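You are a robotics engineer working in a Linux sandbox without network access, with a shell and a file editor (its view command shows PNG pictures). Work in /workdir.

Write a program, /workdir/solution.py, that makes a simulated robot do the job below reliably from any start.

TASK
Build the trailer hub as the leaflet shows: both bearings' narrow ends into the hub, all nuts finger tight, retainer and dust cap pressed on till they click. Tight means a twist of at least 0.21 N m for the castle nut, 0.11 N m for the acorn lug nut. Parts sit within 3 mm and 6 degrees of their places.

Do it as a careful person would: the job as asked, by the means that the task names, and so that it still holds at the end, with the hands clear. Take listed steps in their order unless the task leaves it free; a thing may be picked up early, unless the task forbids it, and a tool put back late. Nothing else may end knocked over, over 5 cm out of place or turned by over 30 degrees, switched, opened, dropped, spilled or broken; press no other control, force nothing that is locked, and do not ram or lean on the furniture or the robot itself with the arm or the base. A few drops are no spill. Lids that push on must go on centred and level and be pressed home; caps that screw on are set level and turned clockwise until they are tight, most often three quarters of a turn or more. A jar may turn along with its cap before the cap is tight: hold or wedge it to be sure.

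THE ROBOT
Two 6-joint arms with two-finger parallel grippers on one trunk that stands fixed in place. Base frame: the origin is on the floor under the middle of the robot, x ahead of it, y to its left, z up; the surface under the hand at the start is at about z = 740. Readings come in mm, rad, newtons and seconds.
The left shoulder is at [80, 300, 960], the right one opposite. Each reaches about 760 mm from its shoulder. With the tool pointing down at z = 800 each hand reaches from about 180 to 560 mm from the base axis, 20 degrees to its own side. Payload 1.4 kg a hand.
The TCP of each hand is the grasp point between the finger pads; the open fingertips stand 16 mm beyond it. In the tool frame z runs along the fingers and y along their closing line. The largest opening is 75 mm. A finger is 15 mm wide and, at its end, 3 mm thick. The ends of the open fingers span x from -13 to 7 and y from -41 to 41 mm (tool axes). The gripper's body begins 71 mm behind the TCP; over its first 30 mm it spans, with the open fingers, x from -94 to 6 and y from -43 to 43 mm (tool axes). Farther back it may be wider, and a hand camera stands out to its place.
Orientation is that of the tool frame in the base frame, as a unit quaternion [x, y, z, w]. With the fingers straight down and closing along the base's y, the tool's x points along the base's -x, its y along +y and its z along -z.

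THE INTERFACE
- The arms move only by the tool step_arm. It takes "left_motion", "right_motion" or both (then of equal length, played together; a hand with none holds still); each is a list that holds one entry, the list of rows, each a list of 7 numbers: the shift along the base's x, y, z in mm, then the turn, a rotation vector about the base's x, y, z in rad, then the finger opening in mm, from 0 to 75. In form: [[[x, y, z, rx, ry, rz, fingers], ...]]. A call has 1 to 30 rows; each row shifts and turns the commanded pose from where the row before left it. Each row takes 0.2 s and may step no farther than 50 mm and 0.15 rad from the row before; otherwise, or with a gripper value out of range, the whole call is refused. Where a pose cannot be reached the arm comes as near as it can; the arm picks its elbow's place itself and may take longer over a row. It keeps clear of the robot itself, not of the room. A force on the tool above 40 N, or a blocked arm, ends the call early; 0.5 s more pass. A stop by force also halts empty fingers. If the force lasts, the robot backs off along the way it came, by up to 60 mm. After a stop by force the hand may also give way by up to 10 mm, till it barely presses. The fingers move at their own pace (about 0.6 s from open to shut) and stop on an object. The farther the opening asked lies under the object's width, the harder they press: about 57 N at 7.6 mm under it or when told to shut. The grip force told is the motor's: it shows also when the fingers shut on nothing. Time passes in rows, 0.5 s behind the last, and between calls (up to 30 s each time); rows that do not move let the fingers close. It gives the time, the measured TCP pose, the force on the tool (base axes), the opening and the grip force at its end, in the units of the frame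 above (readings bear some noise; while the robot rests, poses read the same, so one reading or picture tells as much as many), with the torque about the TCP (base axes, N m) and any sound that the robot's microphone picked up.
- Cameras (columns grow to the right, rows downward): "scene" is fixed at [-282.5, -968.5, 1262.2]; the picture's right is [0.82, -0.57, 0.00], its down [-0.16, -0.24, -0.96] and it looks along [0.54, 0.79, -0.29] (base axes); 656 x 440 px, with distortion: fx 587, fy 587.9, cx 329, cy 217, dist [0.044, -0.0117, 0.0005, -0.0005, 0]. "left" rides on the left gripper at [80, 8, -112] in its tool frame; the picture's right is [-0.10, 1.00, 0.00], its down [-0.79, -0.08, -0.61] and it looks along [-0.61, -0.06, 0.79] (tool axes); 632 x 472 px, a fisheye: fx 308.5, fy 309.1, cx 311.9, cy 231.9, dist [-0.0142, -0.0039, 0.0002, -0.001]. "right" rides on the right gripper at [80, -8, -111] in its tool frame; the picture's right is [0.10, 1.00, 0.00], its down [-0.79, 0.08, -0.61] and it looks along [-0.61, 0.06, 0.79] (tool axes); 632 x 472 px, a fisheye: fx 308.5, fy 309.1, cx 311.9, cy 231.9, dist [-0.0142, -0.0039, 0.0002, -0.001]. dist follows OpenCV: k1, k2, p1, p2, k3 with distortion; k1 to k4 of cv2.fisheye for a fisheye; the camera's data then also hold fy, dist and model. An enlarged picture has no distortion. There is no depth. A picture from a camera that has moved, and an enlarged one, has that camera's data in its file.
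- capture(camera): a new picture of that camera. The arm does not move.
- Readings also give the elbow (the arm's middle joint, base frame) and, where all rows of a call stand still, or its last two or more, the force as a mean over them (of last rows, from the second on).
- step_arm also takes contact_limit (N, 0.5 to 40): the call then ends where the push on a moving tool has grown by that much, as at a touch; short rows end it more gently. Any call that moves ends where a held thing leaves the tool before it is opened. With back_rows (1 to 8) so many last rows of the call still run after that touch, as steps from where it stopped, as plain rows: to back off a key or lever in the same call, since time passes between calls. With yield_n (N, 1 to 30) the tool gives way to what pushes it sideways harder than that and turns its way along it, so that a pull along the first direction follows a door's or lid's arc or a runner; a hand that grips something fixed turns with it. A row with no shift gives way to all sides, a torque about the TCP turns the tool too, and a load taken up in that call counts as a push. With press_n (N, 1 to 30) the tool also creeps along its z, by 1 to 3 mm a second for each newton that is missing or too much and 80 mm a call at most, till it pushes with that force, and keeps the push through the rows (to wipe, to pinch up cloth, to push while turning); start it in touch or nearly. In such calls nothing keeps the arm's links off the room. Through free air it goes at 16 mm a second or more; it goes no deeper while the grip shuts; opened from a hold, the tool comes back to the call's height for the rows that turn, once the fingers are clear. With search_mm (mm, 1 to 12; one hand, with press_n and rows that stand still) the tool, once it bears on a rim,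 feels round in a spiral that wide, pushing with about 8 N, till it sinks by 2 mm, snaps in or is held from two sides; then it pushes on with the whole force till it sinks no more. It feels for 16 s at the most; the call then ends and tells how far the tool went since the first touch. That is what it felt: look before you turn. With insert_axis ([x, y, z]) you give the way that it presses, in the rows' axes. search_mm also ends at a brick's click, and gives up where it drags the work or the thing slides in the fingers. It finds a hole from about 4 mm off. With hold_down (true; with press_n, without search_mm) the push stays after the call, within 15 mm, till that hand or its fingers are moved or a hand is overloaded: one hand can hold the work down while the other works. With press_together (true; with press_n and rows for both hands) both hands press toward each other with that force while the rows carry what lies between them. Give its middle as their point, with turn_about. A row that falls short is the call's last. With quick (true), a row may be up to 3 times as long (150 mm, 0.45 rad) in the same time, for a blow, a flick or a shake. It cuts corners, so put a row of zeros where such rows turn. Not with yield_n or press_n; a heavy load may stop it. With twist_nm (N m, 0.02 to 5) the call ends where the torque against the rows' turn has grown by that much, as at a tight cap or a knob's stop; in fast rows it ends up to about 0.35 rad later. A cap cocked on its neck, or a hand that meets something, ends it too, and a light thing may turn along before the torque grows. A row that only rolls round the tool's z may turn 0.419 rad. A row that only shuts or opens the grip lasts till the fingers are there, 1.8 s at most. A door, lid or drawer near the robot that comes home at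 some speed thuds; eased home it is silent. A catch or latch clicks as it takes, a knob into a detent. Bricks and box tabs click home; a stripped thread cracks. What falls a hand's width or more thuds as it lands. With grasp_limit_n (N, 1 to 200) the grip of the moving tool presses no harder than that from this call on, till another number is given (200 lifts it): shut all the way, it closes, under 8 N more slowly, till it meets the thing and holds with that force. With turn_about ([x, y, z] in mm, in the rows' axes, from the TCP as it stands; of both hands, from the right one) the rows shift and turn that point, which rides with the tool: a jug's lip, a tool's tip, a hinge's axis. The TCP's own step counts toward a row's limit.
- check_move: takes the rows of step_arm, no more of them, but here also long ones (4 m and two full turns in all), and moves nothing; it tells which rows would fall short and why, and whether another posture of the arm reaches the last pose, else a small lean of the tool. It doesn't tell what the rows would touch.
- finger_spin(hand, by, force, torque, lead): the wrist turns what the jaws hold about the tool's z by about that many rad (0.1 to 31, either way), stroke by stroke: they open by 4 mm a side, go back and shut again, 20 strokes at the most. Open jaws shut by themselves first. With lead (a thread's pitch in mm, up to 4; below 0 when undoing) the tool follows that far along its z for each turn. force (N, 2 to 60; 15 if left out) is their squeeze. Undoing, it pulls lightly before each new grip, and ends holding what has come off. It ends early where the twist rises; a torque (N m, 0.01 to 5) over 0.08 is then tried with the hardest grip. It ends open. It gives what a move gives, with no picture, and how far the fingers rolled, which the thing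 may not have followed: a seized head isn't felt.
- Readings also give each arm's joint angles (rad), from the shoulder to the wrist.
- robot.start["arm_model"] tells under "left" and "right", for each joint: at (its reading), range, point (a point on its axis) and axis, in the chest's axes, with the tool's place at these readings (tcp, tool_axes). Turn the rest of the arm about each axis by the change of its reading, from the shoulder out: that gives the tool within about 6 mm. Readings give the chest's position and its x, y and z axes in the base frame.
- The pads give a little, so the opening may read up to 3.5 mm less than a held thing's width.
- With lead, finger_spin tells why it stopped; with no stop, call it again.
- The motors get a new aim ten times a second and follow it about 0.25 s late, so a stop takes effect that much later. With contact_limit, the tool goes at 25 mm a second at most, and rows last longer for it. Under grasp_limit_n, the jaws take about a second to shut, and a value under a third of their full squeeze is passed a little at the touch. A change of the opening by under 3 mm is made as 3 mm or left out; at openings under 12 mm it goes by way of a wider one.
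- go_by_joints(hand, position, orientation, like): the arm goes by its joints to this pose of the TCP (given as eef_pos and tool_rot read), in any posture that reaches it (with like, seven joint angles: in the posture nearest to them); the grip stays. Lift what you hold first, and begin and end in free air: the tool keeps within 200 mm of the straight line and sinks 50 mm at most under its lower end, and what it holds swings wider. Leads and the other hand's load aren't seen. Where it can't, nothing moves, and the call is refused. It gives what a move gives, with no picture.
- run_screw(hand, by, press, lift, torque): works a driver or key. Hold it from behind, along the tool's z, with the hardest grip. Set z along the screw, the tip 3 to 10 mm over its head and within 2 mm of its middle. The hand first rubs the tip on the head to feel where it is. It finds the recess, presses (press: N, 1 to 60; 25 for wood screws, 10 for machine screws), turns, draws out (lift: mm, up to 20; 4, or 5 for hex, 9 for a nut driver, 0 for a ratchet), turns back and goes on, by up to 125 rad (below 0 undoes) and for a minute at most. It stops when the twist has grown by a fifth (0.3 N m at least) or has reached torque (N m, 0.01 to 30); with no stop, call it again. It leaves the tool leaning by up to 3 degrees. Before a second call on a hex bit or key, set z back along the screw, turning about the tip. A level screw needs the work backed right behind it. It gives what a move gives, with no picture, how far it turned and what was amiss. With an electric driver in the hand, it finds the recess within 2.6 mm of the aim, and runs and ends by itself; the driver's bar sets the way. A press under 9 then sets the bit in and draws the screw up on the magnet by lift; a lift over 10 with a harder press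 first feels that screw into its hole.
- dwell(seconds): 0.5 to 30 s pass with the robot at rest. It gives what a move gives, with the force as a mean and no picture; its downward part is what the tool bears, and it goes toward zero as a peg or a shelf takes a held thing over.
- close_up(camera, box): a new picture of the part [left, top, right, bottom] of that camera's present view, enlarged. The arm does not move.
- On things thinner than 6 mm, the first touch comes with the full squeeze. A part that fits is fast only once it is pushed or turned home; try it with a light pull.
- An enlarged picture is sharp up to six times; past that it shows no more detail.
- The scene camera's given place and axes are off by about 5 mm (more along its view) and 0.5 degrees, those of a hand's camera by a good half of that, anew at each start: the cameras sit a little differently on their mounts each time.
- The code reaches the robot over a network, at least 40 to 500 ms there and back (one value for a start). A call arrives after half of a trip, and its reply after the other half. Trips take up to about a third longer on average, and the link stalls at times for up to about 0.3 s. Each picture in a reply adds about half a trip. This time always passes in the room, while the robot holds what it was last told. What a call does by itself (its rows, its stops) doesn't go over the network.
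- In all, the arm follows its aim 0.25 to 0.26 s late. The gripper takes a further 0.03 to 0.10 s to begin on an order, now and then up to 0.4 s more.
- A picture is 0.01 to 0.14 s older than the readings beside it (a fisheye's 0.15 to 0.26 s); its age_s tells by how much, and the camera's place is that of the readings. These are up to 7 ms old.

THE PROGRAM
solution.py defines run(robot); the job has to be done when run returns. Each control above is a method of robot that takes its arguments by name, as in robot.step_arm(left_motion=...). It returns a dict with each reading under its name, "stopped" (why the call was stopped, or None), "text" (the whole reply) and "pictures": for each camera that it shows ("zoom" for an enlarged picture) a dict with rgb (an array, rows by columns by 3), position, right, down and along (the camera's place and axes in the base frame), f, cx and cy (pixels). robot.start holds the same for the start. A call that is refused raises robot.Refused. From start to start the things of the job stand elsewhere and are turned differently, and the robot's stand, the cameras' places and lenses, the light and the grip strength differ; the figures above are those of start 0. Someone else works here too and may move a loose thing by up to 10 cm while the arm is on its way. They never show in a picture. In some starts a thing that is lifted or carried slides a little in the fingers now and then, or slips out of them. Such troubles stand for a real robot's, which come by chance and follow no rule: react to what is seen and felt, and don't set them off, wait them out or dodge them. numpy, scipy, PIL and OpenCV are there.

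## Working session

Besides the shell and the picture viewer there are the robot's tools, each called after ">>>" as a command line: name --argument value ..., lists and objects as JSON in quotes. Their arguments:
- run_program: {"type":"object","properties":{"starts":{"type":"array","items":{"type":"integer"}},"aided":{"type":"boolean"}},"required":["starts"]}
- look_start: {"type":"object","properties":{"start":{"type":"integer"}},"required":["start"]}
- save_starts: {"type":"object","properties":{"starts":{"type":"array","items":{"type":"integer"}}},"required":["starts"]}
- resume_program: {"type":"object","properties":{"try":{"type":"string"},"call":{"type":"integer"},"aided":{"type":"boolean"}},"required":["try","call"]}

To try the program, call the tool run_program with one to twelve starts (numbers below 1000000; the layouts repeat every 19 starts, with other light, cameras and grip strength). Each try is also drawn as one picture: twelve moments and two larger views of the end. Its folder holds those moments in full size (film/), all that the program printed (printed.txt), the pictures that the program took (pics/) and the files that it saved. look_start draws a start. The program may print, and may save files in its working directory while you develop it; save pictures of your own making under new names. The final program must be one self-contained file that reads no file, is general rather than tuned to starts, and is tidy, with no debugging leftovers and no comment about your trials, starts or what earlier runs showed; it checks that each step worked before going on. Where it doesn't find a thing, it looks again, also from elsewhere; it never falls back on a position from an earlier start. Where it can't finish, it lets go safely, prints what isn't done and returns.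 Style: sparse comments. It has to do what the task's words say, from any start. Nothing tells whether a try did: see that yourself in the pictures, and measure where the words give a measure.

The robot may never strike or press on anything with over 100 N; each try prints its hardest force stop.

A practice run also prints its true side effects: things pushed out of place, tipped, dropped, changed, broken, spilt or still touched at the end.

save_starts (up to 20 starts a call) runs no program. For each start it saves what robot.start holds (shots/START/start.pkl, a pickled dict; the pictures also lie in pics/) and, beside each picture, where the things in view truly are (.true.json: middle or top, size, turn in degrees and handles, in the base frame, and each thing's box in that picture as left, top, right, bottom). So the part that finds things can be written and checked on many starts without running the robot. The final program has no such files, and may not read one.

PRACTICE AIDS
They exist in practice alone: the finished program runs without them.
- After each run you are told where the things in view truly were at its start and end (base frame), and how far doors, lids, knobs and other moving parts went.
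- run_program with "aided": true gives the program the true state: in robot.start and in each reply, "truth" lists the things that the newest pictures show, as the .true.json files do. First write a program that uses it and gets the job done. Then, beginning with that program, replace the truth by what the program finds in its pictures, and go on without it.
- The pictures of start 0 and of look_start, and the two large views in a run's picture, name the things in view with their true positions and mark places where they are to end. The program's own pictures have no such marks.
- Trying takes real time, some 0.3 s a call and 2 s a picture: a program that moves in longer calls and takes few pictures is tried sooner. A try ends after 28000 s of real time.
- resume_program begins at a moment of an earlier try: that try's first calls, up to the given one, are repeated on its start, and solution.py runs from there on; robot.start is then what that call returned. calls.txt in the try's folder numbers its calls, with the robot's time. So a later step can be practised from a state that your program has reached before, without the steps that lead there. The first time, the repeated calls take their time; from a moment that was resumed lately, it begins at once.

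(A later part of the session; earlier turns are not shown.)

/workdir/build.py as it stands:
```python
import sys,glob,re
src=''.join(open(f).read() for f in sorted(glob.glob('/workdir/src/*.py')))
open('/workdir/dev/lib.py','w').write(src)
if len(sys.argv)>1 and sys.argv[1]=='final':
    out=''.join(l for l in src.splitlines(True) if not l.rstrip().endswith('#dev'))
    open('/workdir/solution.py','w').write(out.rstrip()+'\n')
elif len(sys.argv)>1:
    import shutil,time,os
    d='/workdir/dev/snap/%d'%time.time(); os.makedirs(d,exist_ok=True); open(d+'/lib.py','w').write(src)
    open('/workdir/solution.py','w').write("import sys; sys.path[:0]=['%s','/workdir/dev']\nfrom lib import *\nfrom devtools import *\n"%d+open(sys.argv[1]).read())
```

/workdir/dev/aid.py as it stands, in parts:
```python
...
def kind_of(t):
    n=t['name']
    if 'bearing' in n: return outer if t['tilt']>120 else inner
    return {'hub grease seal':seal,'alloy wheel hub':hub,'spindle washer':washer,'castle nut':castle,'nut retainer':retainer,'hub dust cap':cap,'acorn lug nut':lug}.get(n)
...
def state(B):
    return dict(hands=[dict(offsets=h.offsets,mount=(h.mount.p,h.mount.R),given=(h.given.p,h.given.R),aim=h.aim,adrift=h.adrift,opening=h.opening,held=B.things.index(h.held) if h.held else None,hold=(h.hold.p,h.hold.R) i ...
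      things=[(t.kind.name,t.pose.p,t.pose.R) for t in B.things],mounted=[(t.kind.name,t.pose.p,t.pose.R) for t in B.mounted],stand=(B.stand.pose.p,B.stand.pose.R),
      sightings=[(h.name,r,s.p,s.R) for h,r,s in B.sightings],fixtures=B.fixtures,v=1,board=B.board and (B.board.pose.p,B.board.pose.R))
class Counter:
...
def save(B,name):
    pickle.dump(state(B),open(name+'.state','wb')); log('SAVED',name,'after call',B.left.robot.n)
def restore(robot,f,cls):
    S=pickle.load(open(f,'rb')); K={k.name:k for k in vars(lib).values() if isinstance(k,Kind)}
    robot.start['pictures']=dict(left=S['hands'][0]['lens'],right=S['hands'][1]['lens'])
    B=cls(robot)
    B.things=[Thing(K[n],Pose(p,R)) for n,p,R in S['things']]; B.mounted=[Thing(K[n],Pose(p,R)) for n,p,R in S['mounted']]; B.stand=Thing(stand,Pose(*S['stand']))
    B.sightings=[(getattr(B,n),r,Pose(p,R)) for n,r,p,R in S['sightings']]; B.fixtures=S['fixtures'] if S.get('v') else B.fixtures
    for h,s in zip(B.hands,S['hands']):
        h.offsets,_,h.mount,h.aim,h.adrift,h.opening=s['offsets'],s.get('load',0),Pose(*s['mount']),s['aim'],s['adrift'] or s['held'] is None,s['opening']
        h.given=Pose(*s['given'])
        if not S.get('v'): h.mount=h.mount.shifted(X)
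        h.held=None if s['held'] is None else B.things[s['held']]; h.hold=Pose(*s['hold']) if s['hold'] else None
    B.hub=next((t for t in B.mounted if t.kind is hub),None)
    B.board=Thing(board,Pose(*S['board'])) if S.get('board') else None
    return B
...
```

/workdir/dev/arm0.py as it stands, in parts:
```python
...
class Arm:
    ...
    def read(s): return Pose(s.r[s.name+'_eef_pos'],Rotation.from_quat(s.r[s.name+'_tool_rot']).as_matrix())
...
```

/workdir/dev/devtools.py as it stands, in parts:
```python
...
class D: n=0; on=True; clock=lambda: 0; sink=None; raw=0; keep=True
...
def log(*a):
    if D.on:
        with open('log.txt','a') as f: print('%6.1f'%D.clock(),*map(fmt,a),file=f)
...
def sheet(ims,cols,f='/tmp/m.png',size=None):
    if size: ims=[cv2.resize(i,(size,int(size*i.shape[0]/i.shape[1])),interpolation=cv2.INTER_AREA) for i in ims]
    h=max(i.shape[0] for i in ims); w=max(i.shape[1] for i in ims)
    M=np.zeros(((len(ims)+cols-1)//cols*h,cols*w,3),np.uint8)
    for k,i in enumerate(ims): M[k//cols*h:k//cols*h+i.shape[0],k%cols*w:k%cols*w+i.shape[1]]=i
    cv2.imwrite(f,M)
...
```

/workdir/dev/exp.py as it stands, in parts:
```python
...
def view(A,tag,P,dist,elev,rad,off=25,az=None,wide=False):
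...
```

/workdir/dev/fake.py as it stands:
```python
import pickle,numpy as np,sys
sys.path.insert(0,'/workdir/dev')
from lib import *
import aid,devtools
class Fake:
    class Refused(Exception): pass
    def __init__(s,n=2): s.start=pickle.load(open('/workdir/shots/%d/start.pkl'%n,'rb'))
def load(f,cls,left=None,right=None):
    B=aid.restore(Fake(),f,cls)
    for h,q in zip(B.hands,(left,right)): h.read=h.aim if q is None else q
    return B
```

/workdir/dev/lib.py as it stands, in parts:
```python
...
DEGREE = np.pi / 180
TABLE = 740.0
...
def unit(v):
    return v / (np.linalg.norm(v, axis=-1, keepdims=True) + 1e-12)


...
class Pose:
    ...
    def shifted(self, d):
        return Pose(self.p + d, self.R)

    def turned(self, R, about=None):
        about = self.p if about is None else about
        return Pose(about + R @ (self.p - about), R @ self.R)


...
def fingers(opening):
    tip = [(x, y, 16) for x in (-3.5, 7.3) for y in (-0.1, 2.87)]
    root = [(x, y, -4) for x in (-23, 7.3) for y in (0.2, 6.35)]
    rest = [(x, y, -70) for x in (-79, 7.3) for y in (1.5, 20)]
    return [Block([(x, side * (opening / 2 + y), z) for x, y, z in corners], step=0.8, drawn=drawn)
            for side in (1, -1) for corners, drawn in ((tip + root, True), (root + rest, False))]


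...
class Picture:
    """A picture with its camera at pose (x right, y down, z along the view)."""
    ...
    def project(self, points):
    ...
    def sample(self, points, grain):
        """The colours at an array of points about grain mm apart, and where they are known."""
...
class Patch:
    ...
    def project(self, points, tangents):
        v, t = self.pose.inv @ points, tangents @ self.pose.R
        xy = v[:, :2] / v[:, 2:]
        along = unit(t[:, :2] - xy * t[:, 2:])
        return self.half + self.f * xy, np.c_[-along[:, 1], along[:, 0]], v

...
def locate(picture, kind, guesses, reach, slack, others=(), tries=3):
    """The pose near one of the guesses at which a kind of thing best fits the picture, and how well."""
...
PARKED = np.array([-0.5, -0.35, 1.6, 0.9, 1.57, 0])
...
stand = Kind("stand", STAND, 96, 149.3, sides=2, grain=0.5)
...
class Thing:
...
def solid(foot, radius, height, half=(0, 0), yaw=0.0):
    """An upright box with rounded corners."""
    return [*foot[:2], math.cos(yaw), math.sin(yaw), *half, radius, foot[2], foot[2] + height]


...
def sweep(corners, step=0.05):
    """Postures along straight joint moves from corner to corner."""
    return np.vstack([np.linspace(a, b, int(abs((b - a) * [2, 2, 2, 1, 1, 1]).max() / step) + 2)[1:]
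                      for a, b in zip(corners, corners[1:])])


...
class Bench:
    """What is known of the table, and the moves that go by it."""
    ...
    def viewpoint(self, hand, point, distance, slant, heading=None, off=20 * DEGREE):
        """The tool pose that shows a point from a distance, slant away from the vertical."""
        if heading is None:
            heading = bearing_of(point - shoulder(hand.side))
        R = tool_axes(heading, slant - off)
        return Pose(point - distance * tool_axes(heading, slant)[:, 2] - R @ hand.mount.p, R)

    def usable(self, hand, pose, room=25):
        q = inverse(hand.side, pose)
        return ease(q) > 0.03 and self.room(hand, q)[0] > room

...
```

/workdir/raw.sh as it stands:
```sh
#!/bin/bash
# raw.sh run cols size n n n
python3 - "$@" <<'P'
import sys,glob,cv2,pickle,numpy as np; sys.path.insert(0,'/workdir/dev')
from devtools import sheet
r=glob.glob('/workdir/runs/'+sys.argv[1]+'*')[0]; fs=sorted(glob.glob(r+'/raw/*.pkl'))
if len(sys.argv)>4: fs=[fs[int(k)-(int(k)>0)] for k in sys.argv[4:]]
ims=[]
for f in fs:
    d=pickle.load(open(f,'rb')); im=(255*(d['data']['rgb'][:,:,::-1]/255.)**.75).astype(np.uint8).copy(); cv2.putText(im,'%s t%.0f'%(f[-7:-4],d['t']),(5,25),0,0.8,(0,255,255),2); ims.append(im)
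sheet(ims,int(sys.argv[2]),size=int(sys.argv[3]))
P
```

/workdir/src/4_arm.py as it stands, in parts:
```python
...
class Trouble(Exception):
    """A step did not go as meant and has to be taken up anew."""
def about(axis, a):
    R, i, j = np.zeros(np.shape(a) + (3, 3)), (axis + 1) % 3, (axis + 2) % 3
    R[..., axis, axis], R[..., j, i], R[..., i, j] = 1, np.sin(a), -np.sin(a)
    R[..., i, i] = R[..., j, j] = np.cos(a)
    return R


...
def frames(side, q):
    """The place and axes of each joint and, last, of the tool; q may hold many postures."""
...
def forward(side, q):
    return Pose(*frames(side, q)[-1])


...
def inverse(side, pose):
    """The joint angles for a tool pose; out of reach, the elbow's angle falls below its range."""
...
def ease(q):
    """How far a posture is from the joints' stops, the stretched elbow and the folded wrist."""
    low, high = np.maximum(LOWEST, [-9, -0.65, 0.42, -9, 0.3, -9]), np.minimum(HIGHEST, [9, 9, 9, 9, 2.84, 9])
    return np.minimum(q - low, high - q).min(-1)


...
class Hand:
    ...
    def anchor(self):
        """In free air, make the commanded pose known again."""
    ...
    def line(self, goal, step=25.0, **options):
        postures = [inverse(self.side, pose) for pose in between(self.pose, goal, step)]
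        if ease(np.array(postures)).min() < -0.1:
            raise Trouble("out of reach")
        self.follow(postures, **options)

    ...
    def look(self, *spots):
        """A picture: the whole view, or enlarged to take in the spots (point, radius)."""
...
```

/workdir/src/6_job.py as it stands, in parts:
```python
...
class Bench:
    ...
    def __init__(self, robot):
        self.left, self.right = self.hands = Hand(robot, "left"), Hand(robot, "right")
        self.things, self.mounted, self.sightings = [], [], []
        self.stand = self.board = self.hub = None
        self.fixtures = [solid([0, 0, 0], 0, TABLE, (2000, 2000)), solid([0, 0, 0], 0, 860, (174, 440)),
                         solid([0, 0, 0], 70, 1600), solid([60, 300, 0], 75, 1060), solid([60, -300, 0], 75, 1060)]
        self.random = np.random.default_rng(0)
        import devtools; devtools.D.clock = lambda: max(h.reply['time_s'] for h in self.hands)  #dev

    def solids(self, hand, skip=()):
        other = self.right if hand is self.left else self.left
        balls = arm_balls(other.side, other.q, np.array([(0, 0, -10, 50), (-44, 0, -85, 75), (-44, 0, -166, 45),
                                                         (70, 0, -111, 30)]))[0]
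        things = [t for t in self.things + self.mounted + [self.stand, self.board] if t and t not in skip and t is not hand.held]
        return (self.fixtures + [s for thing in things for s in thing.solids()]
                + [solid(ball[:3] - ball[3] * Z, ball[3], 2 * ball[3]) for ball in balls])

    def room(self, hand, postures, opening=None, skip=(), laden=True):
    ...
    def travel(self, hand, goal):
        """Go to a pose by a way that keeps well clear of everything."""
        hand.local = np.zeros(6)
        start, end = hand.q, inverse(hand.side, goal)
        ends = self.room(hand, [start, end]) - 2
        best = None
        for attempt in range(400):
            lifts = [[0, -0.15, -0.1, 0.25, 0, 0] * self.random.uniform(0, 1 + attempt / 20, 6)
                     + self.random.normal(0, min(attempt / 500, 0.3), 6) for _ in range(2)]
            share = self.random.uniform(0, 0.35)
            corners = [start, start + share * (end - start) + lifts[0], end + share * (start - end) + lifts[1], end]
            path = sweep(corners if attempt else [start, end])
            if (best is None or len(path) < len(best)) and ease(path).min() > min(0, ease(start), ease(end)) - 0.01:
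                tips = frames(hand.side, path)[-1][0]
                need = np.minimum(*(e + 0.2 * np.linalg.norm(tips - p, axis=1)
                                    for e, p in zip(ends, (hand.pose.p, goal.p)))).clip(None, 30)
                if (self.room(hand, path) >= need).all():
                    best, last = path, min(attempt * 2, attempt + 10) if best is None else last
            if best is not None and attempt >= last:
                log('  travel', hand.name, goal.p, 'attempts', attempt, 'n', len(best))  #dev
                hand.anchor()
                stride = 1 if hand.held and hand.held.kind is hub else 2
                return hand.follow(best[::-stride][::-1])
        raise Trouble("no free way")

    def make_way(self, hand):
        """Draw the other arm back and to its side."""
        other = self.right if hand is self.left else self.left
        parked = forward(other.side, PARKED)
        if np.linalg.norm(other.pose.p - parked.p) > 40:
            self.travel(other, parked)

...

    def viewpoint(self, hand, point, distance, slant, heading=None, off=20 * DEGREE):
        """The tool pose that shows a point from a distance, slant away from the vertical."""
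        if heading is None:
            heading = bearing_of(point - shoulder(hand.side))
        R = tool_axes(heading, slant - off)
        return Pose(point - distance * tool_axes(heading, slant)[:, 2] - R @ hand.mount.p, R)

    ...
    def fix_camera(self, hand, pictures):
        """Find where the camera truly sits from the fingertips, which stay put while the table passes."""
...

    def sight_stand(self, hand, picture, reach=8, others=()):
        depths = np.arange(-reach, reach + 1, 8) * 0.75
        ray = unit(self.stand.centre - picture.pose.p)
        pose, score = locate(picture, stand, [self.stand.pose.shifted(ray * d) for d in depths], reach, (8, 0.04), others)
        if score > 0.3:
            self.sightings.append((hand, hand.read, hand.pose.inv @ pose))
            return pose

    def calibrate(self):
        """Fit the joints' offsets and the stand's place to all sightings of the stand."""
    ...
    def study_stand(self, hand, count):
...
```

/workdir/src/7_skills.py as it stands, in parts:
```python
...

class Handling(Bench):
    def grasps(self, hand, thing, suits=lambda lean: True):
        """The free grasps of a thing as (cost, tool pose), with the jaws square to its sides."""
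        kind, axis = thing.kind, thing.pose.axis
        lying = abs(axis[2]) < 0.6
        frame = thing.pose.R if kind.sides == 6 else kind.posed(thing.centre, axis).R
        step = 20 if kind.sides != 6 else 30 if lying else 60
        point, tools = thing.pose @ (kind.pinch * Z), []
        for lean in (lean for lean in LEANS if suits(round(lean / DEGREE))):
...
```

```bash
cd /workdir; ls dev dev/old; python3 - <<'E'
import json
t=json.load(open('shots/3/pics/000_left.true.json')) if __import__('os').path.exists('shots/3/pics/000_left.true.json') else None
print(json.dumps(t)[:900])
E
ls shots/3 shots/3/pics; grep -n "green\|fix_camera" -r dev/*.py | grep -v lib.py | head
```

```text
dev:
__pycache__
aid.py
arm0.py
base0.py
bundle1.py
bundle2.py
cam.py
devtools.py
exp.py
fake.py
kcal.py
kin.py
lib.py
mont.py
mv.py
old
shapes.py
snap
truth.pkl
vis.py
vtool.py
x1.py
x10.py
x11.py
x12.py
x13.py
x14.py
x15.py
x2.py
x3.py
x4.py
x5.py
x6.py
x7.py
x8.py
x9.py

dev/old:
src_a
{"time_s": 0.0, "things": [{"name": "hub grease seal", "centre": [435.0, 46.0, 750.0], "size": [50.0, 50.0, 10.0], "yaw": 56.0, "tilt": 13, "foot_top_z": [738.0, 763.0], "box": [71, 183, 111, 228]}, {"name": "tapered hub bearing", "centre": [257.0, -10.0, 747.0], "size": [43.0, 43.0, 14.0], "yaw": 52.0, "tilt": 0, "foot_top_z": [740.0, 754.0], "box": [1, 48, 46, 108]}, {"name": "alloy wheel hub", "centre": [422.0, 322.0, 777.0], "size": [142.0, 143.0, 75.0], "yaw": -149.0, "tilt": 0, "foot_top_z": [740.0, 815.0], "box": [242, 87, 430, 259]}, {"name": "tapered hub bearing", "centre": [350.0, -180.0, 757.0], "size": [43.0, 43.0, 14.0], "yaw": -90.0, "tilt": 180, "foot_top_z": [750.0, 764.0], "box": [-27, 163, -6, 197]}, {"name": "spindle washer", "centre": [435.0, -190.0, 759.0], "size": [37.0, 37.0,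 3.0], "yaw": -90.0, "tilt": 0, "foot_top_z": [758.0, 761.0], "box": [-7, 218, 7, 239]}, {"
shots/3:
pics
start.pkl

shots/3/pics:
000_left.json
000_left.png
000_left.true.json
000_right.json
000_right.png
000_right.true.json
000_scene.json
000_scene.png
000_scene.true.json
dev/x1.py:13:        B.fix_camera(h,pics)
```

```bash
cd /workdir; python3 - <<'E'
import sys,pickle,cv2,numpy as np; sys.path.insert(0,'dev')
from devtools import sheet
ims=[]
for n in (0,4,7,11):
    s=pickle.load(open('shots/%d/start.pkl'%n,'rb'))
    for c in ('scene','left'): ims.append(s['pictures'][c]['rgb'][:,:,::-1].copy())
sheet(ims,4,size=480)
E
```

```text
(no output)
```

View /tmp/m.png

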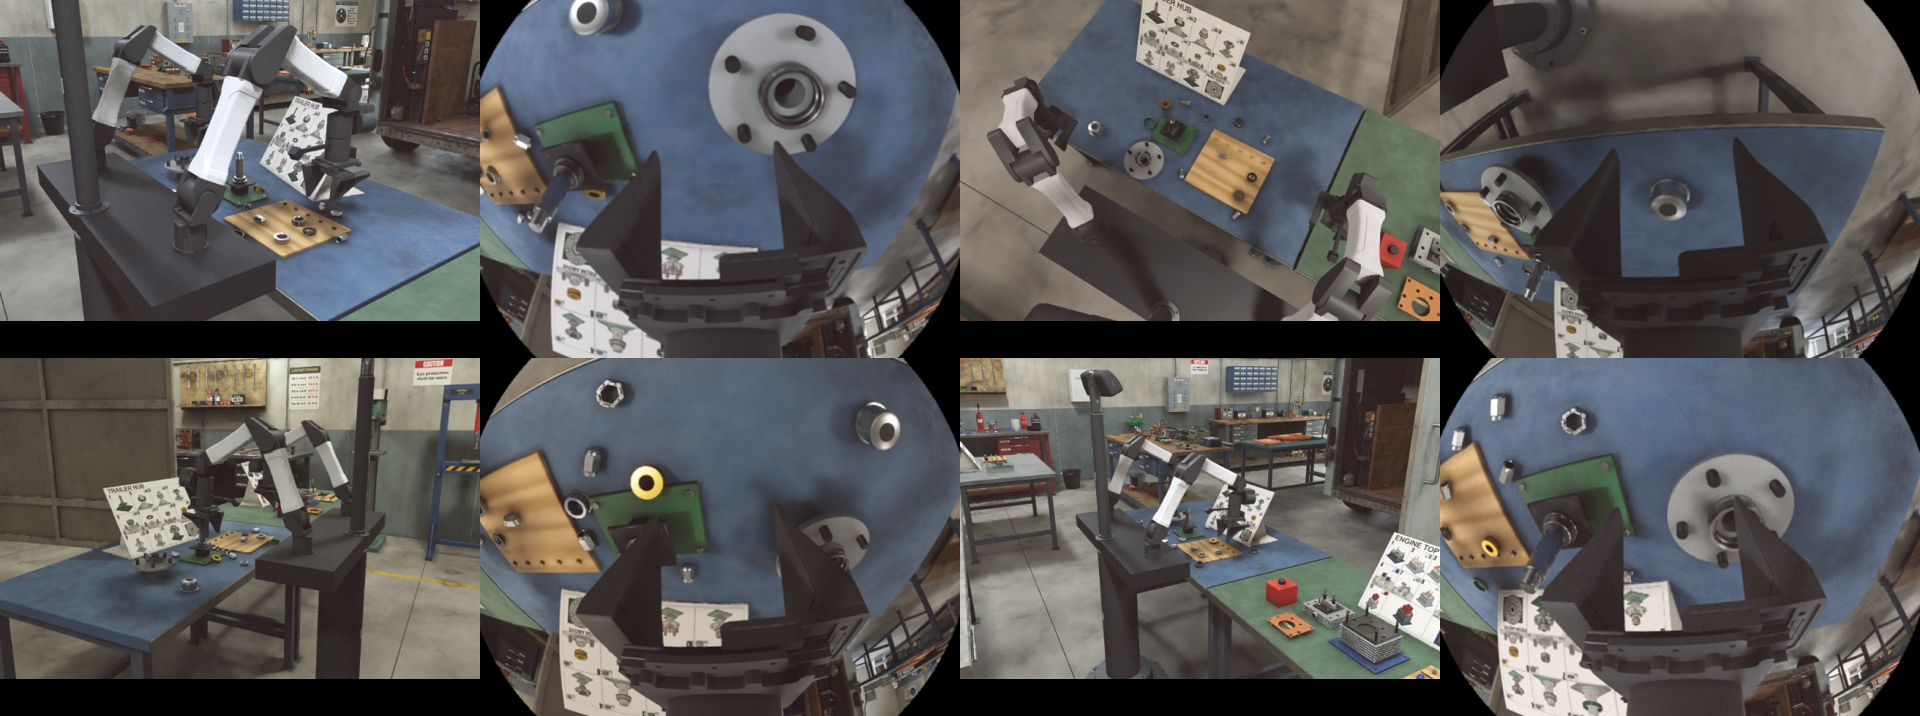

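```bash
cd /workdir; cat dev/x1.py | head -40; python3 - <<'E'
import sys; sys.path.insert(0,'/workdir/dev')
from fake import *
import os; os.chdir('/tmp')
B=Bench(Fake(0)); B.right.read=PARKED
for pt in [(310,500),(520,480),(310,250),(540,250),(310,30),(540,0),(620,250),(620,500),(620,30)]:
    pt=np.array([*pt,750.])
    for hd in (0,None):
      best=[(d,s) for d in (460,420,380,340,300) for s in (12,20,28,36,44) if B.usable(B.left,B.viewpoint(B.left,pt,d,s*DEGREE,hd))]
      print(pt,hd,best[:6])
E
python3 - <<'E'
import pickle,numpy as np
for n in range(19):
    s=pickle.load(open('/workdir/shots/%d/start.pkl'%n,'rb')); print(n,np.round(s['left_eef_pos']),np.round(s['right_eef_pos']),np.round(s['left_tool_rot'],1),end=' | ' if n%2==0 else '\n')
E
```

```text
from aid import *
def run(robot):
    robot=Counter(robot); B=Bench(robot); n=layout()
    from_truth(B,pickle.load(open('/workdir/dev/truth.pkl','rb'))[n])
    B.stand=Thing(stand,Pose([*STANDS[n],TABLE]))
    B.fixtures.append(solid([760,200,TABLE],0,270,(70,400)))
    for h in B.hands:
        h.anchor(); log('anchored',h.read-h.aim,h.reply['text'][-300:].replace('\n','|') if h is B.left else '')
        h.line(Pose([*h.pose.p[:2],960],h.pose.R))
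        pics=[]
        for p in ([330,380,970],[400,250,970],[300,200,970]):
            B.travel(h,Pose(np.array(p)*[1,h.side,1],DOWN)); pics.append(h.look())
        B.fix_camera(h,pics)
        B.study_stand(h,5 if h is B.left else 3)
        B.travel(h,Pose([300,350*h.side,980],DOWN))
    save(B,'calibrated')
    h=B.left
    for k in range(4):
        g=Pose(B.stand.pose.p+[0,0,200],tool_axes(B.random.uniform(-.7,.7),0.3))
        if not B.usable(h,g): continue
        B.travel(h,g); log('arrive',h.pose@PINCH-g@PINCH); h.settle(g); log('settled',h.pose@PINCH-g@PINCH,np.degrees(rotvec(h.pose.R@g.R.T)),h.bias*1e3)
        p=B.sight_stand(h,h.look((B.stand.centre,125)),8,[(fingers(75),h.pose)])
        log('stand top off',p@(149*Z)-B.stand.pose@(149*Z),np.degrees(rotvec(p.R@B.stand.pose.R.T)))
        g=g.shifted([0,0,-5]); h.line(g); log('down5',h.pose@PINCH-g@PINCH)
[310. 500. 750.] 0 [(460, 36), (460, 44), (420, 28), (420, 36), (420, 44), (380, 20)]
[310. 500. 750.] None [(460, 36), (420, 28), (380, 20), (380, 28), (340, 12), (340, 20)]
[520. 480. 750.] 0 [(460, 36), (460, 44), (420, 36), (420, 44), (380, 28), (380, 36)]
[520. 480. 750.] None [(460, 36), (460, 44), (420, 36), (420, 44), (380, 28), (380, 36)]
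[310. 250. 750.] 0 [(420, 28), (380, 20), (340, 12), (340, 20), (300, 12), (300, 20)]
[310. 250. 750.] None [(420, 28), (380, 20), (340, 12), (340, 20), (300, 12), (300, 20)]
[540. 250. 750.] 0 [(460, 36), (460, 44), (420, 36), (420, 44), (380, 28), (380, 36)]
[540. 250. 750.] None [(460, 36), (460, 44), (420, 36), (420, 44), (380, 28), (380, 36)]
[310.  30. 750.] 0 [(420, 28), (380, 20), (380, 28), (340, 20), (340, 28), (300, 12)]
[310.  30. 750.] None [(460, 36), (420, 28), (420, 36), (380, 20), (380, 28), (380, 36)]
[540.   0. 750.] 0 [(460, 44), (420, 44), (380, 36), (380, 44), (340, 36), (340, 44)]
[540.   0. 750.] None [(460, 36), (460, 44), (420, 36), (420, 44), (380, 36), (380, 44)]
[620. 250. 750.] 0 [(460, 36), (460, 44), (420, 36), (420, 44), (380, 36), (380, 44)]
[620. 250. 750.] None [(460, 36), (460, 44), (420, 36), (420, 44), (380, 36), (380, 44)]
[620. 500. 750.] 0 [(460, 44), (420, 44), (380, 36), (380, 44), (340, 44), (300, 44)]
[620. 500. 750.] None [(460, 44), (420, 36), (420, 44), (380, 36), (380, 44), (340, 36)]
[620.  30. 750.] 0 [(460, 44), (420, 44), (380, 44), (340, 44), (300, 44)]
[620.  30. 750.] None [(460, 44), (420, 44), (380, 44), (340, 44), (300, 44)]
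0 [398. 298. 884.] [ 398. -305.  884.] [ 0.  1. -0.  0.] | 1 [398. 300. 884.] [ 397. -305.  885.] [0. 1. 0. 0.]
2 [305. 298. 883.] [ 397. -302.  884.] [ 0.  1. -0.  0.] | 3 [398. 305. 885.] [ 397. -300.  884.] [0. 1. 0. 0.]
4 [226. 612. 879.] [ 398. -304.  884.] [-0.  1. -0. -0.] | 5 [397. 302. 884.] [ 398. -300.  884.] [ 0.  1. -0.  0.]
6 [398. 302. 884.] [ 397. -300.  884.] [0. 1. 0. 0.] | 7 [392. 300. 886.] [ 398. -305.  884.] [ 0.  1.  0. -0.]
8 [397. 296. 885.] [ 397. -304.  884.] [ 0.  1. -0.  0.] | 9 [398. 300. 884.] [ 398. -300.  884.] [ 0.  1. -0.  0.]
10 [396. 300. 884.] [ 398. -302.  884.] [ 0.  1. -0.  0.] | 11 [397. 299. 884.] [ 398. -300.  884.] [0. 1. 0. 0.]
12 [397. 300. 884.] [ 397. -301.  884.] [0. 1. 0. 0.] | 13 [397. 304. 884.] [ 397. -299.  884.] [0. 1. 0. 0.]
14 [398. 303. 884.] [ 397. -300.  884.] [0. 1. 0. 0.] | 15 [398. 300. 890.] [ 397. -301.  884.] [0. 1. 0. 0.]
16 [397. 305. 884.] [ 397. -305.  884.] [0. 1. 0. 0.] | 17 [397. 299. 884.] [ 397. -304.  884.] [0. 1. 0. 0.]
18 [398. 301. 884.] [ 397. -300.  884.] [ 0.  1. -0.  0.] | 
```

```bash
cd /workdir; git init -q 2>/dev/null; python3 - <<'E'
s=open('src/6_job.py').read()
i=s.index('    def viewpoint(')
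head,tail=s[:i].rstrip()+'\n\n\n',s[i:]
open('src/6_job.py','w').write(head)
open('src/6b_survey.py','w').write('''# ---------------------------------------------------------------- looking round

GRID = np.dstack(np.meshgrid(np.arange(170, 800, 2.0), np.arange(-420, 700, 2.0), [TABLE + 8], indexing="ij"))
LOOKOUTS = {"right": [(330, -260), (560, -230), (440, -40)], "left": [(320, 520), (560, 480), (570, 130), (320, 200)]}


def plan_view(hand, picture):
    """The table as seen from straight above, and where the picture shows it past the fingers."""
    rgb, known = picture.sample(GRID, 2)
    ray = (GRID - picture.pose.p) @ hand.pose.R
    return rgb, known & (ray[..., 0] > -0.52 * ray[..., 2])


def blobs(mask, least):
    count, labels, stats, _ = cv2.connectedComponentsWithStats(mask.astype(np.uint8))
    return [labels == k for k in sorted(range(1, count), key=lambda k: -stats[k, 4]) if stats[k, 4] >= least]


def green_plate(rgb, known):
    r, g, b = np.moveaxis(np.log(rgb + 8.0), -1, 0)
    found = blobs(known & (g > r + 0.15) & (g > b + 0.1) & (GRID[..., 1] > -250) & (GRID[..., 0] < 680), 900)
    if found:
        (y, x), size, _ = cv2.minAreaRect(GRID[found[0]][:, 1::-1].astype(np.float32))
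        return (min(size) * max(size), np.array([x, y, TABLE])) if min(size) > 70 and max(size) < 230 else None


class Survey(Bench):
'''+tail.rstrip()+'''

    def overlook(self, hand, point, distances=(420, 380, 340, 300)):
        """Bring the camera over a point and take in the whole view; None where the arm cannot."""
        point = np.array([*point[:2], TABLE + 10])
        poses = (self.viewpoint(hand, point, distance, slant * DEGREE, heading) for steepest in (28, 36, 46)
                 for distance in distances for slant in (steepest - 8, steepest) for heading in (None, 0.0))
        pose = next((pose for pose in poses if self.usable(hand, pose)), None)
        if pose:
            self.make_way(hand)
            hand.opening = 75.0
            self.travel(hand, pose)
            return hand.look()

    def get_bearings(self):
        """Find the stand and, by it, how the arms and their cameras truly sit."""
        for hand in self.hands:
            hand.anchor()
            hand.line(hand.pose.shifted([0, 0, 950 - hand.pose.p[2]]))
        for hand in self.hands[::-1]:
            pictures = [self.overlook(hand, point) for point in LOOKOUTS[hand.name]]
            self.fix_camera(hand, [picture for picture in pictures if picture])
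        for hand, count in ((self.left, 7), (self.right, 4)):
            for point in ((460, 200), (420, 80), (460, 330), (540, 200), (360, 200)):
                picture = self.overlook(hand, point)
                plate = picture and green_plate(*plan_view(hand, picture))
                log('plate', hand.name, plate)  #dev
                if plate:
                    guess = Pose(plate[1])
                    if self.sight_stand(hand, hand.look((guess @ (75 * Z), 150)), 40, guess=guess):
                        self.stand = self.stand or Thing(stand, guess)
                        self.calibrate()
                        self.study_stand(hand, count)
                        break
        if not self.stand:
            raise Trouble("cannot find the stand")


''')
s=open('src/6b_survey.py').read()
s=s.replace('''    def sight_stand(self, hand, picture, reach=8, others=()):
        depths = np.arange(-reach, reach + 1, 8) * 0.75
        ray = unit(self.stand.centre - picture.pose.p)
        pose, score = locate(picture, stand, [self.stand.pose.shifted(ray * d) for d in depths], reach, (8, 0.04), others)
''','''    def sight_stand(self, hand, picture, reach=8, others=(), guess=None):
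        guess, depths = guess or self.stand.pose, np.arange(-reach, reach + 1, 8) * 0.75
        ray = unit(guess.p - picture.pose.p)
        guesses = [guess.shifted(ray * d).turned(about(2, a)) for d in depths for a in ((0, -0.07, 0.07) if reach > 20 else (0,))]
        pose, score = locate(picture, stand, guesses, reach, (8, 0.04), others)
        log('  stand seen', pose and pose.p - guess.p, score)  #dev
''')
open('src/6b_survey.py','w').write(s)
s=open('src/6_job.py').read()
s=s.replace('''        self.random = np''','''        self.unknown = [solid([500, 150, 0], 0, 900, (300, 560)), solid([760, 150, 0], 0, 1010, (90, 700))]
        self.random = np''').replace("return (self.fixtures + [s","return (self.fixtures + self.unknown + [s")
old=s[s.index('        best = None\n        for attempt in range(400)'):s.index('            if best is not None and attempt >= last:')]
new='''        best = None
        for attempt in range(600):
            corners = [start, *(self.detour(hand, a, b, attempt) for a, b in ((start, end), (end, start))), end]
            path = sweep(corners if attempt else [start, end])
            if (best is None or len(path) < len(best)) and ease(path).min() > min(0, ease(start), ease(end)) - 0.01:
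                tips, slope = frames(hand.side, path)[-1][0], 0.2 / (1 + attempt / 150)
                need = np.minimum(*(min(e, 12) + slope * np.linalg.norm(tips - p, axis=1)
                                    for e, p in zip(ends, (hand.pose.p, goal.p)))).clip(None, 10 + 100 * slope)
                if (self.room(hand, path) >= need).all():
                    best, last = path, min(attempt * 2, attempt + 10) if best is None else last
'''
s=s.replace(old,new).replace('''    def make_way(''','''    def detour(self, hand, q, other, boldness):
        """A posture to pass on leaving one for another: raised, or drawn back along the tool."""
        chance, size = self.random, min(1 + boldness / 20, 6)
        if boldness % 2:
            lift = [0, -0.15, -0.1, 0.25, 0, 0] * chance.uniform(0, size, 6) + chance.normal(0, min(boldness / 500, 0.3), 6)
            return q + chance.uniform(0, 0.35) * (other - q) + lift
        pose = forward(hand.side, q)
        way = chance.uniform() * Z - chance.uniform() * pose.axis + chance.normal(0, size / 12, 3)
        return inverse(hand.side, pose.shifted(unit(way) * chance.uniform(10, 30) * size))

    def make_way(''')
open('src/6_job.py','w').write(s)
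s=open('src/7_skills.py').read().replace('class Handling(Bench)','class Handling(Survey)'); open('src/7_skills.py','w').write(s)
s=open('dev/aid.py').read().replace("    B=cls(robot)\n","    B=cls(robot); B.unknown=S.get('unknown',[])\n").replace("v=1,board","v=1,unknown=B.unknown,board"); open('dev/aid.py','w').write(s)
E
cat > dev/x16.py <<'E'
from aid import *
import devtools
def run(robot):
    robot=Counter(robot); B=Survey(robot)
    B.get_bearings(); save(B,'calibrated'); data=[]
    for name in ('right','left'):
        h=getattr(B,name)
        for point in LOOKOUTS[name]:
            pic=B.overlook(h,point)
            if not pic: log('no view',point); continue
            T=h.truth; view=dict(side=h.side,tool=(h.pose.p,h.pose.R),wide=devtools.D.raw,truth=T,zooms=[],point=point); data.append(view)
            rgb,known=plan_view(h,pic); uv=pic.project(GRID)
            for t in T:
                if kind_of(t) is None: continue
                b=np.array(t['box']); c=(b[:2]+b[2:])/2; i=np.unravel_index(np.linalg.norm(uv-c,axis=-1).argmin(),known.shape)
                if known[i] and np.linalg.norm(GRID[i][:2]-point)<190:
                    h.look((GRID[i],130 if kind_of(t) is hub else 62)); view['zooms'].append((devtools.D.raw,GRID[i],t))
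    pickle.dump(data,open('views.pkl','wb')); save(B,'surveyed')
E
python3 build.py dev/x16.py
```

```text
(no output)
```

>>> run_program --starts '[4,9]' --aided true

```text
start 4: the program crashed; ended at 117 s after 46 calls; force stops 0; side effects: none; picture: runs/043_start4/film.png
truly, at the start (base frame, mm): hub grease seal middle [492.0, 410.0, 745.0], turned -16.0 degrees; tapered hub bearing middle [665.0, 105.0, 747.0], turned -19.0 degrees; alloy wheel hub middle [343.0, 332.0, 777.0], turned 146.0 degrees; tapered hub bearing middle [400.0, -30.0, 757.0], turned -90.0 degrees; spindle washer middle [485.0, -40.0, 759.0], turned -90.0 degrees; castle nut middle [620.0, 225.0, 748.0], turned -116.0 degrees; nut retainer middle [591.0, 394.0, 747.0], turned -9.0 degrees; hub dust cap middle [368.0, 572.0, 758.0], turned -128.0 degrees; acorn lug nut middle [375.0, 193.0, 750.0], turned 120.0 degrees; acorn lug nut middle [332.0, -52.0, 750.0], turned -107.0 degrees; acorn lug nut middle [634.0, 327.0, 750.0], turned -163.0 degrees; acorn lug nut middle [646.0, -22.0, 750.0], turned -101.0 degrees; acorn lug nut middle [506.0, 92.0, 760.0], turned 5.0 degrees; hub parts board middle [475.0, 45.0, 749.0], turned -90.0 degrees; copper head gasket middle [380.0, -695.0, 755.0], turned -90.0 degrees; gasket rest middle [380.0, -695.0, 747.0], turned -90.0 degrees
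truly, at the end (base frame, mm): hub grease seal middle [492.0, 410.0, 745.0], turned -16.0 degrees; tapered hub bearing middle [665.0, 105.0, 747.0], turned -19.0 degrees; alloy wheel hub middle [343.0, 332.0, 777.0], turned 146.0 degrees; tapered hub bearing middle [400.0, -30.0, 757.0], turned -90.0 degrees; spindle washer middle [485.0, -40.0, 759.0], turned -90.0 degrees; castle nut middle [620.0, 225.0, 748.0], turned -116.0 degrees; nut retainer middle [591.0, 394.0, 747.0], turned -9.0 degrees; hub dust cap middle [368.0, 572.0, 758.0], turned -128.0 degrees; acorn lug nut middle [375.0, 193.0, 750.0], turned 120.0 degrees; acorn lug nut middle [332.0, -52.0, 750.0], turned -107.0 degrees; acorn lug nut middle [634.0, 327.0, 750.0], turned -163.0 degrees; acorn lug nut middle [646.0, -22.0, 750.0], turned -101.0 degrees; acorn lug nut middle [506.0, 92.0, 760.0], turned 5.0 degrees
Traceback (most recent call last):
  File "solution.py", line 18, in run
    b=np.array(t['box']); c=(b[:2]+b[2:])/2; i=np.unravel_index(np.linalg.norm(uv-c,axis=-1).argmin(),known.shape)
               ~^^^^^^^
KeyError: 'box'

start 9: the program crashed; ended at 90 s after 46 calls; force stops 0; side effects: none; picture: runs/043_start9/film.png
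truly, at the start (base frame, mm): hub grease seal middle [484.0, -97.0, 755.0], turned 73.0 degrees; tapered hub bearing middle [360.0, 23.0, 747.0], turned 165.0 degrees; alloy wheel hub middle [570.0, 272.0, 777.0], turned -132.0 degrees; tapered hub bearing middle [457.0, -170.0, 757.0], turned -92.0 degrees; spindle washer middle [542.0, -182.0, 759.0], turned -92.0 degrees; castle nut middle [390.0, -290.0, 748.0], turned -36.0 degrees; nut retainer middle [679.0, -275.0, 747.0], turned -16.0 degrees; hub dust cap middle [372.0, 270.0, 758.0], turned -11.0 degrees; acorn lug nut middle [576.0, -55.0, 760.0], turned -17.0 degrees; acorn lug nut middle [675.0, 19.0, 750.0], turned -161.0 degrees; acorn lug nut middle [395.0, -133.0, 750.0], turned -35.0 degrees; acorn lug nut middle [345.0, -89.0, 750.0], turned -159.0 degrees; acorn lug nut middle [390.0, -209.0, 750.0], turned 67.0 degrees; hub parts board middle [534.0, -97.0, 749.0], turned -92.0 degrees
truly, at the end (base frame, mm): hub grease seal middle [484.0, -97.0, 755.0], turned 73.0 degrees; tapered hub bearing middle [360.0, 23.0, 747.0], turned 165.0 degrees; alloy wheel hub middle [570.0, 272.0, 777.0], turned -132.0 degrees; tapered hub bearing middle [457.0, -170.0, 757.0], turned -92.0 degrees; spindle washer middle [542.0, -182.0, 759.0], turned -92.0 degrees; castle nut middle [390.0, -290.0, 748.0], turned -36.0 degrees; nut retainer middle [679.0, -275.0, 747.0], turned -16.0 degrees; hub dust cap middle [372.0, 270.0, 758.0], turned -11.0 degrees; acorn lug nut middle [576.0, -55.0, 760.0], turned -17.0 degrees; acorn lug nut middle [675.0, 19.0, 750.0], turned -161.0 degrees; acorn lug nut middle [395.0, -133.0, 750.0], turned -35.0 degrees; acorn lug nut middle [345.0, -89.0, 750.0],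 turned -159.0 degrees; acorn lug nut middle [390.0, -209.0, 750.0], turned 67.0 degrees; hub parts board middle [534.0, -97.0, 749.0], turned -92.0 degrees
Traceback (most recent call last):
  File "solution.py", line 18, in run
    b=np.array(t['box']); c=(b[:2]+b[2:])/2; i=np.unravel_index(np.linalg.norm(uv-c,axis=-1).argmin(),known.shape)
               ~^^^^^^^
KeyError: 'box'
```

```bash
cd /workdir; grep -v travel runs/043_start4/log.txt | cut -c1-200; grep "calibrate\|camera" runs/043_start9/log.txt | cut -c1-200 | sed -n '1,3p;$p'; ./raw.sh 043_start4 4 480 1 2 3 4 5 6 7 8
```

```text
  23.4 camera right [-3.5   1.73  0.49] 0.59
  44.7 camera left [-0.06 -1.63 -0.75] 0.64
  48.5 plate left (18300.0, array([509., 303., 740.]))
  48.5   stand seen [ 1.14 -0.25  0.86] 0.77
  48.5 calibrate [ 0.   -0.49 -0.21  2.73 -0.56  0.06 -0.    0.   -0.   -0.   -0.   -0.  ] [487.98 304.1  739.94] 0.84 rms [0.   0.   0.36 0.17 0.53 0.  ]
  54.1   stand seen [ 5.98 -2.67 -0.46] 0.69
  54.1 calibrate [ 0.   -0.38 -0.41  2.91 -0.79 -1.14  0.   -0.    0.   -0.   -0.   -0.  ] [491.03 300.86 739.89] -0.27 rms [1.03 0.1  0.36 0.29 1.16 0.32]
  61.2   stand seen [-2.56 -0.88 -0.26] 0.79
  61.2 calibrate [ 0.01 -0.42 -0.42  2.99 -0.86 -1.16 -0.   -0.   -0.    0.   -0.    0.  ] [489.27 300.17 739.88] -0.35 rms [1.26 0.32 0.32 0.21 0.85 0.25]
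  66.1   stand seen [2.33 0.42 0.23] 0.74
  66.1 calibrate [ 0.01 -0.48 -0.3   2.94 -0.81 -1.14 -0.    0.   -0.    0.   -0.    0.  ] [489.88 300.58 739.85] -0.35 rms [1.13 0.33 0.33 0.21 0.77 0.27]
  72.6   stand seen [ 1.75 -3.24  0.  ] 0.76
  72.6 calibrate [ 0.02 -0.57 -0.22  2.99 -0.9  -1.33  0.   -0.   -0.   -0.   -0.   -0.  ] [489.71 299.63 739.85] -0.57 rms [1.06 0.96 0.44 0.45 0.6  0.27]
  79.5   stand seen [-0.59 -0.18 -0.24] 0.65
  79.5 calibrate [ 0.01 -0.61 -0.16  2.93 -0.95 -1.48 -0.    0.   -0.    0.   -0.    0.  ] [489.88 299.31 739.86] -0.77 rms [0.93 0.85 0.43 0.44 0.69 0.54]
  85.3   stand seen [ 1.24 -1.24 -1.65] 0.63
  85.3 calibrate [ 0.01 -0.38 -0.5   3.07 -0.95 -1.31  0.    0.   -0.    0.    0.   -0.  ] [490.73 299.13 739.83] -0.63 rms [0.99 0.92 0.38 0.45 0.77 0.5 ]
  91.5   stand seen [ 0.16 -1.81  0.18] 0.71
  91.5 calibrate [-0.01 -0.48 -0.37  3.07 -1.04 -1.46 -0.   -0.    0.    0.    0.    0.  ] [490.13 298.47 739.83] -0.80 rms [0.9  0.95 0.48 0.77 0.69 0.52]
  91.5 plate right None
 103.7 plate right None
 103.7 plate right None
 107.5 plate right None
 110.1 plate right None
 110.1 SAVED calibrated after call 44
  21.3 camera right [-1.92 -1.74 -2.76] 0.63
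  40.5 camera left [-3.28 -3.18  5.81] 0.65
  72.1 calibrate [ 0.    0.    0.    0.    0.    0.    0.   -0.03  0.49  4.62  3.19 -0.54] [541.17 131.81 739.97] -4.03 rms [0.   0.   0.18 0.57 0.1  0.  ]
  85.6 SAVED calibrated after call 44
```

View /tmp/m.png

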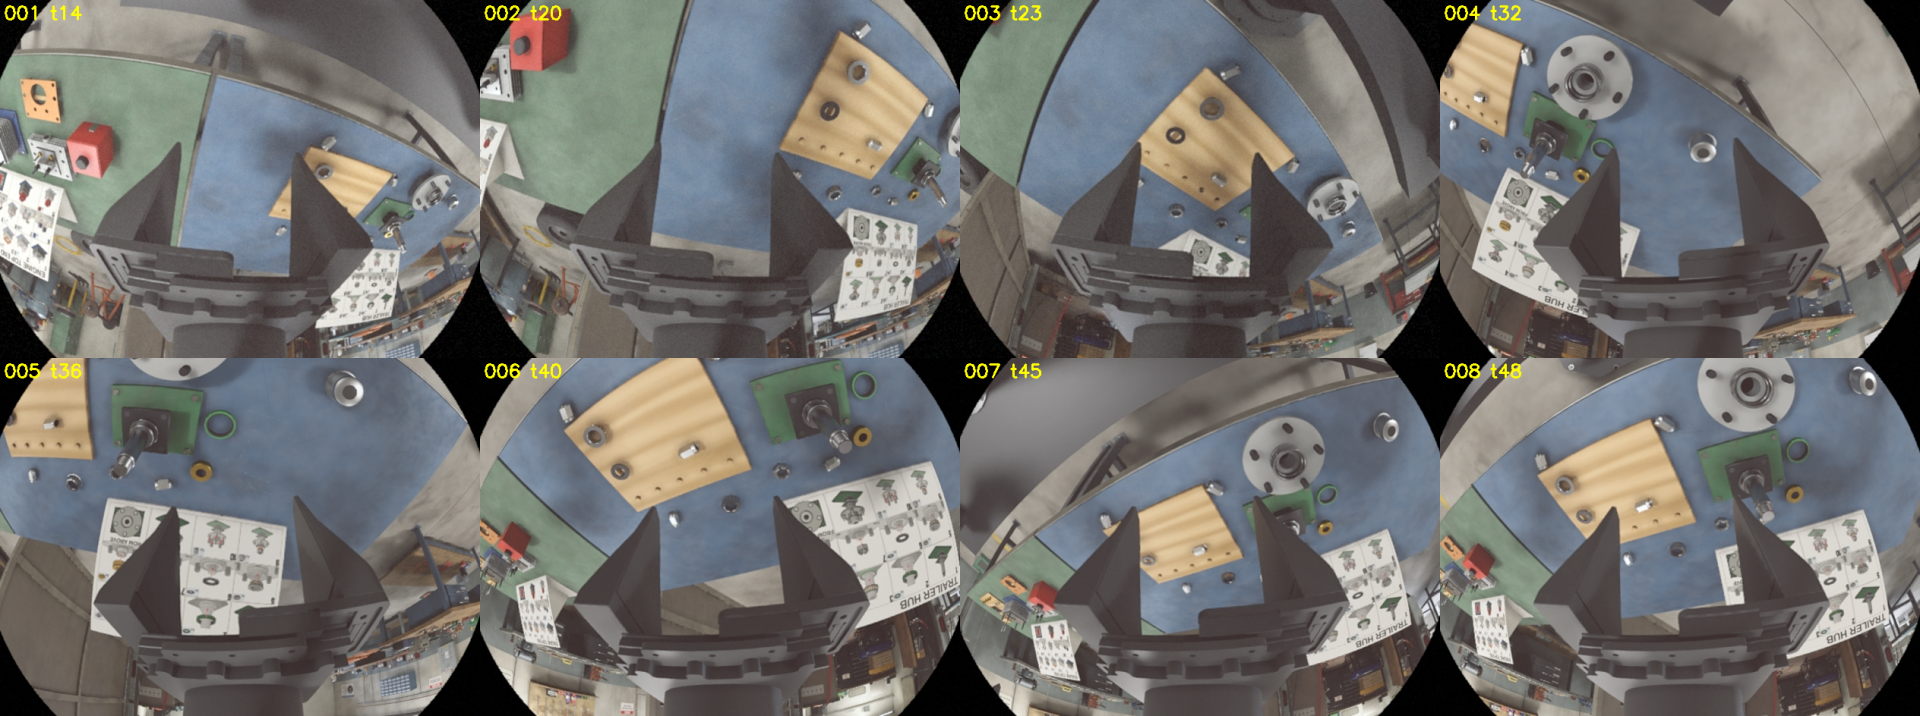

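```bash
cd /workdir; grep "plate\|stand seen" runs/043_start9/log.txt; cat > dev/pv.py <<'E'
import sys,pickle,glob; sys.path.insert(0,'/workdir/dev')
from lib import *
import devtools
class H: pass
def load(f):
    d=pickle.load(open(f,'rb')); h=H(); h.side=d['side']; h.pose=forward(d['side'],d['read']+d['offsets']); h.mount=Pose(*d['mount']); h.width=d['width']; h.held=None
    return h,Picture(d['data'],h.pose@h.mount),d
E
python3 - <<'E'
import sys; sys.path.insert(0,'/workdir/dev')
from pv import *
ims=[]
for k in (8,9,10,11):
    h,p,d=load('/workdir/runs/043_start9/raw/%03d.pkl'%k); rgb,known=plan_view(h,p)
    r,g,b=np.moveaxis(np.log(rgb+8.),-1,0); m=known&(g>r+.15)&(g>b+.1)
    ims+= [(rgb*np.where(known,1,.4)[...,None]).astype(np.uint8)[::-1,::-1,::-1].copy()]
    ims+= [np.dstack([m*255]*3).astype(np.uint8)[::-1,::-1]]
devtools.sheet(ims,4,size=480)
E
```

```text
  44.0 plate left None
  46.3 plate left None
  50.0 plate left None
  53.2 plate left None
  57.7 plate left None
  57.7 plate right None
  68.8 plate right None
  68.8 plate right None
  72.1 plate right (9275.307700551348, array([561.8 , 141.18, 740.  ]))
  72.1   stand seen [-10.08  38.28  18.83] 0.65
  74.2   stand seen [0.41 3.63 2.36] 0.72
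  78.3   stand seen [-2.04  0.46 -5.27] 0.64
  82.7   stand seen [-1.56  0.09 -2.87] 0.65
  85.6   stand seen [0.59 0.05 0.77] 0.66
```

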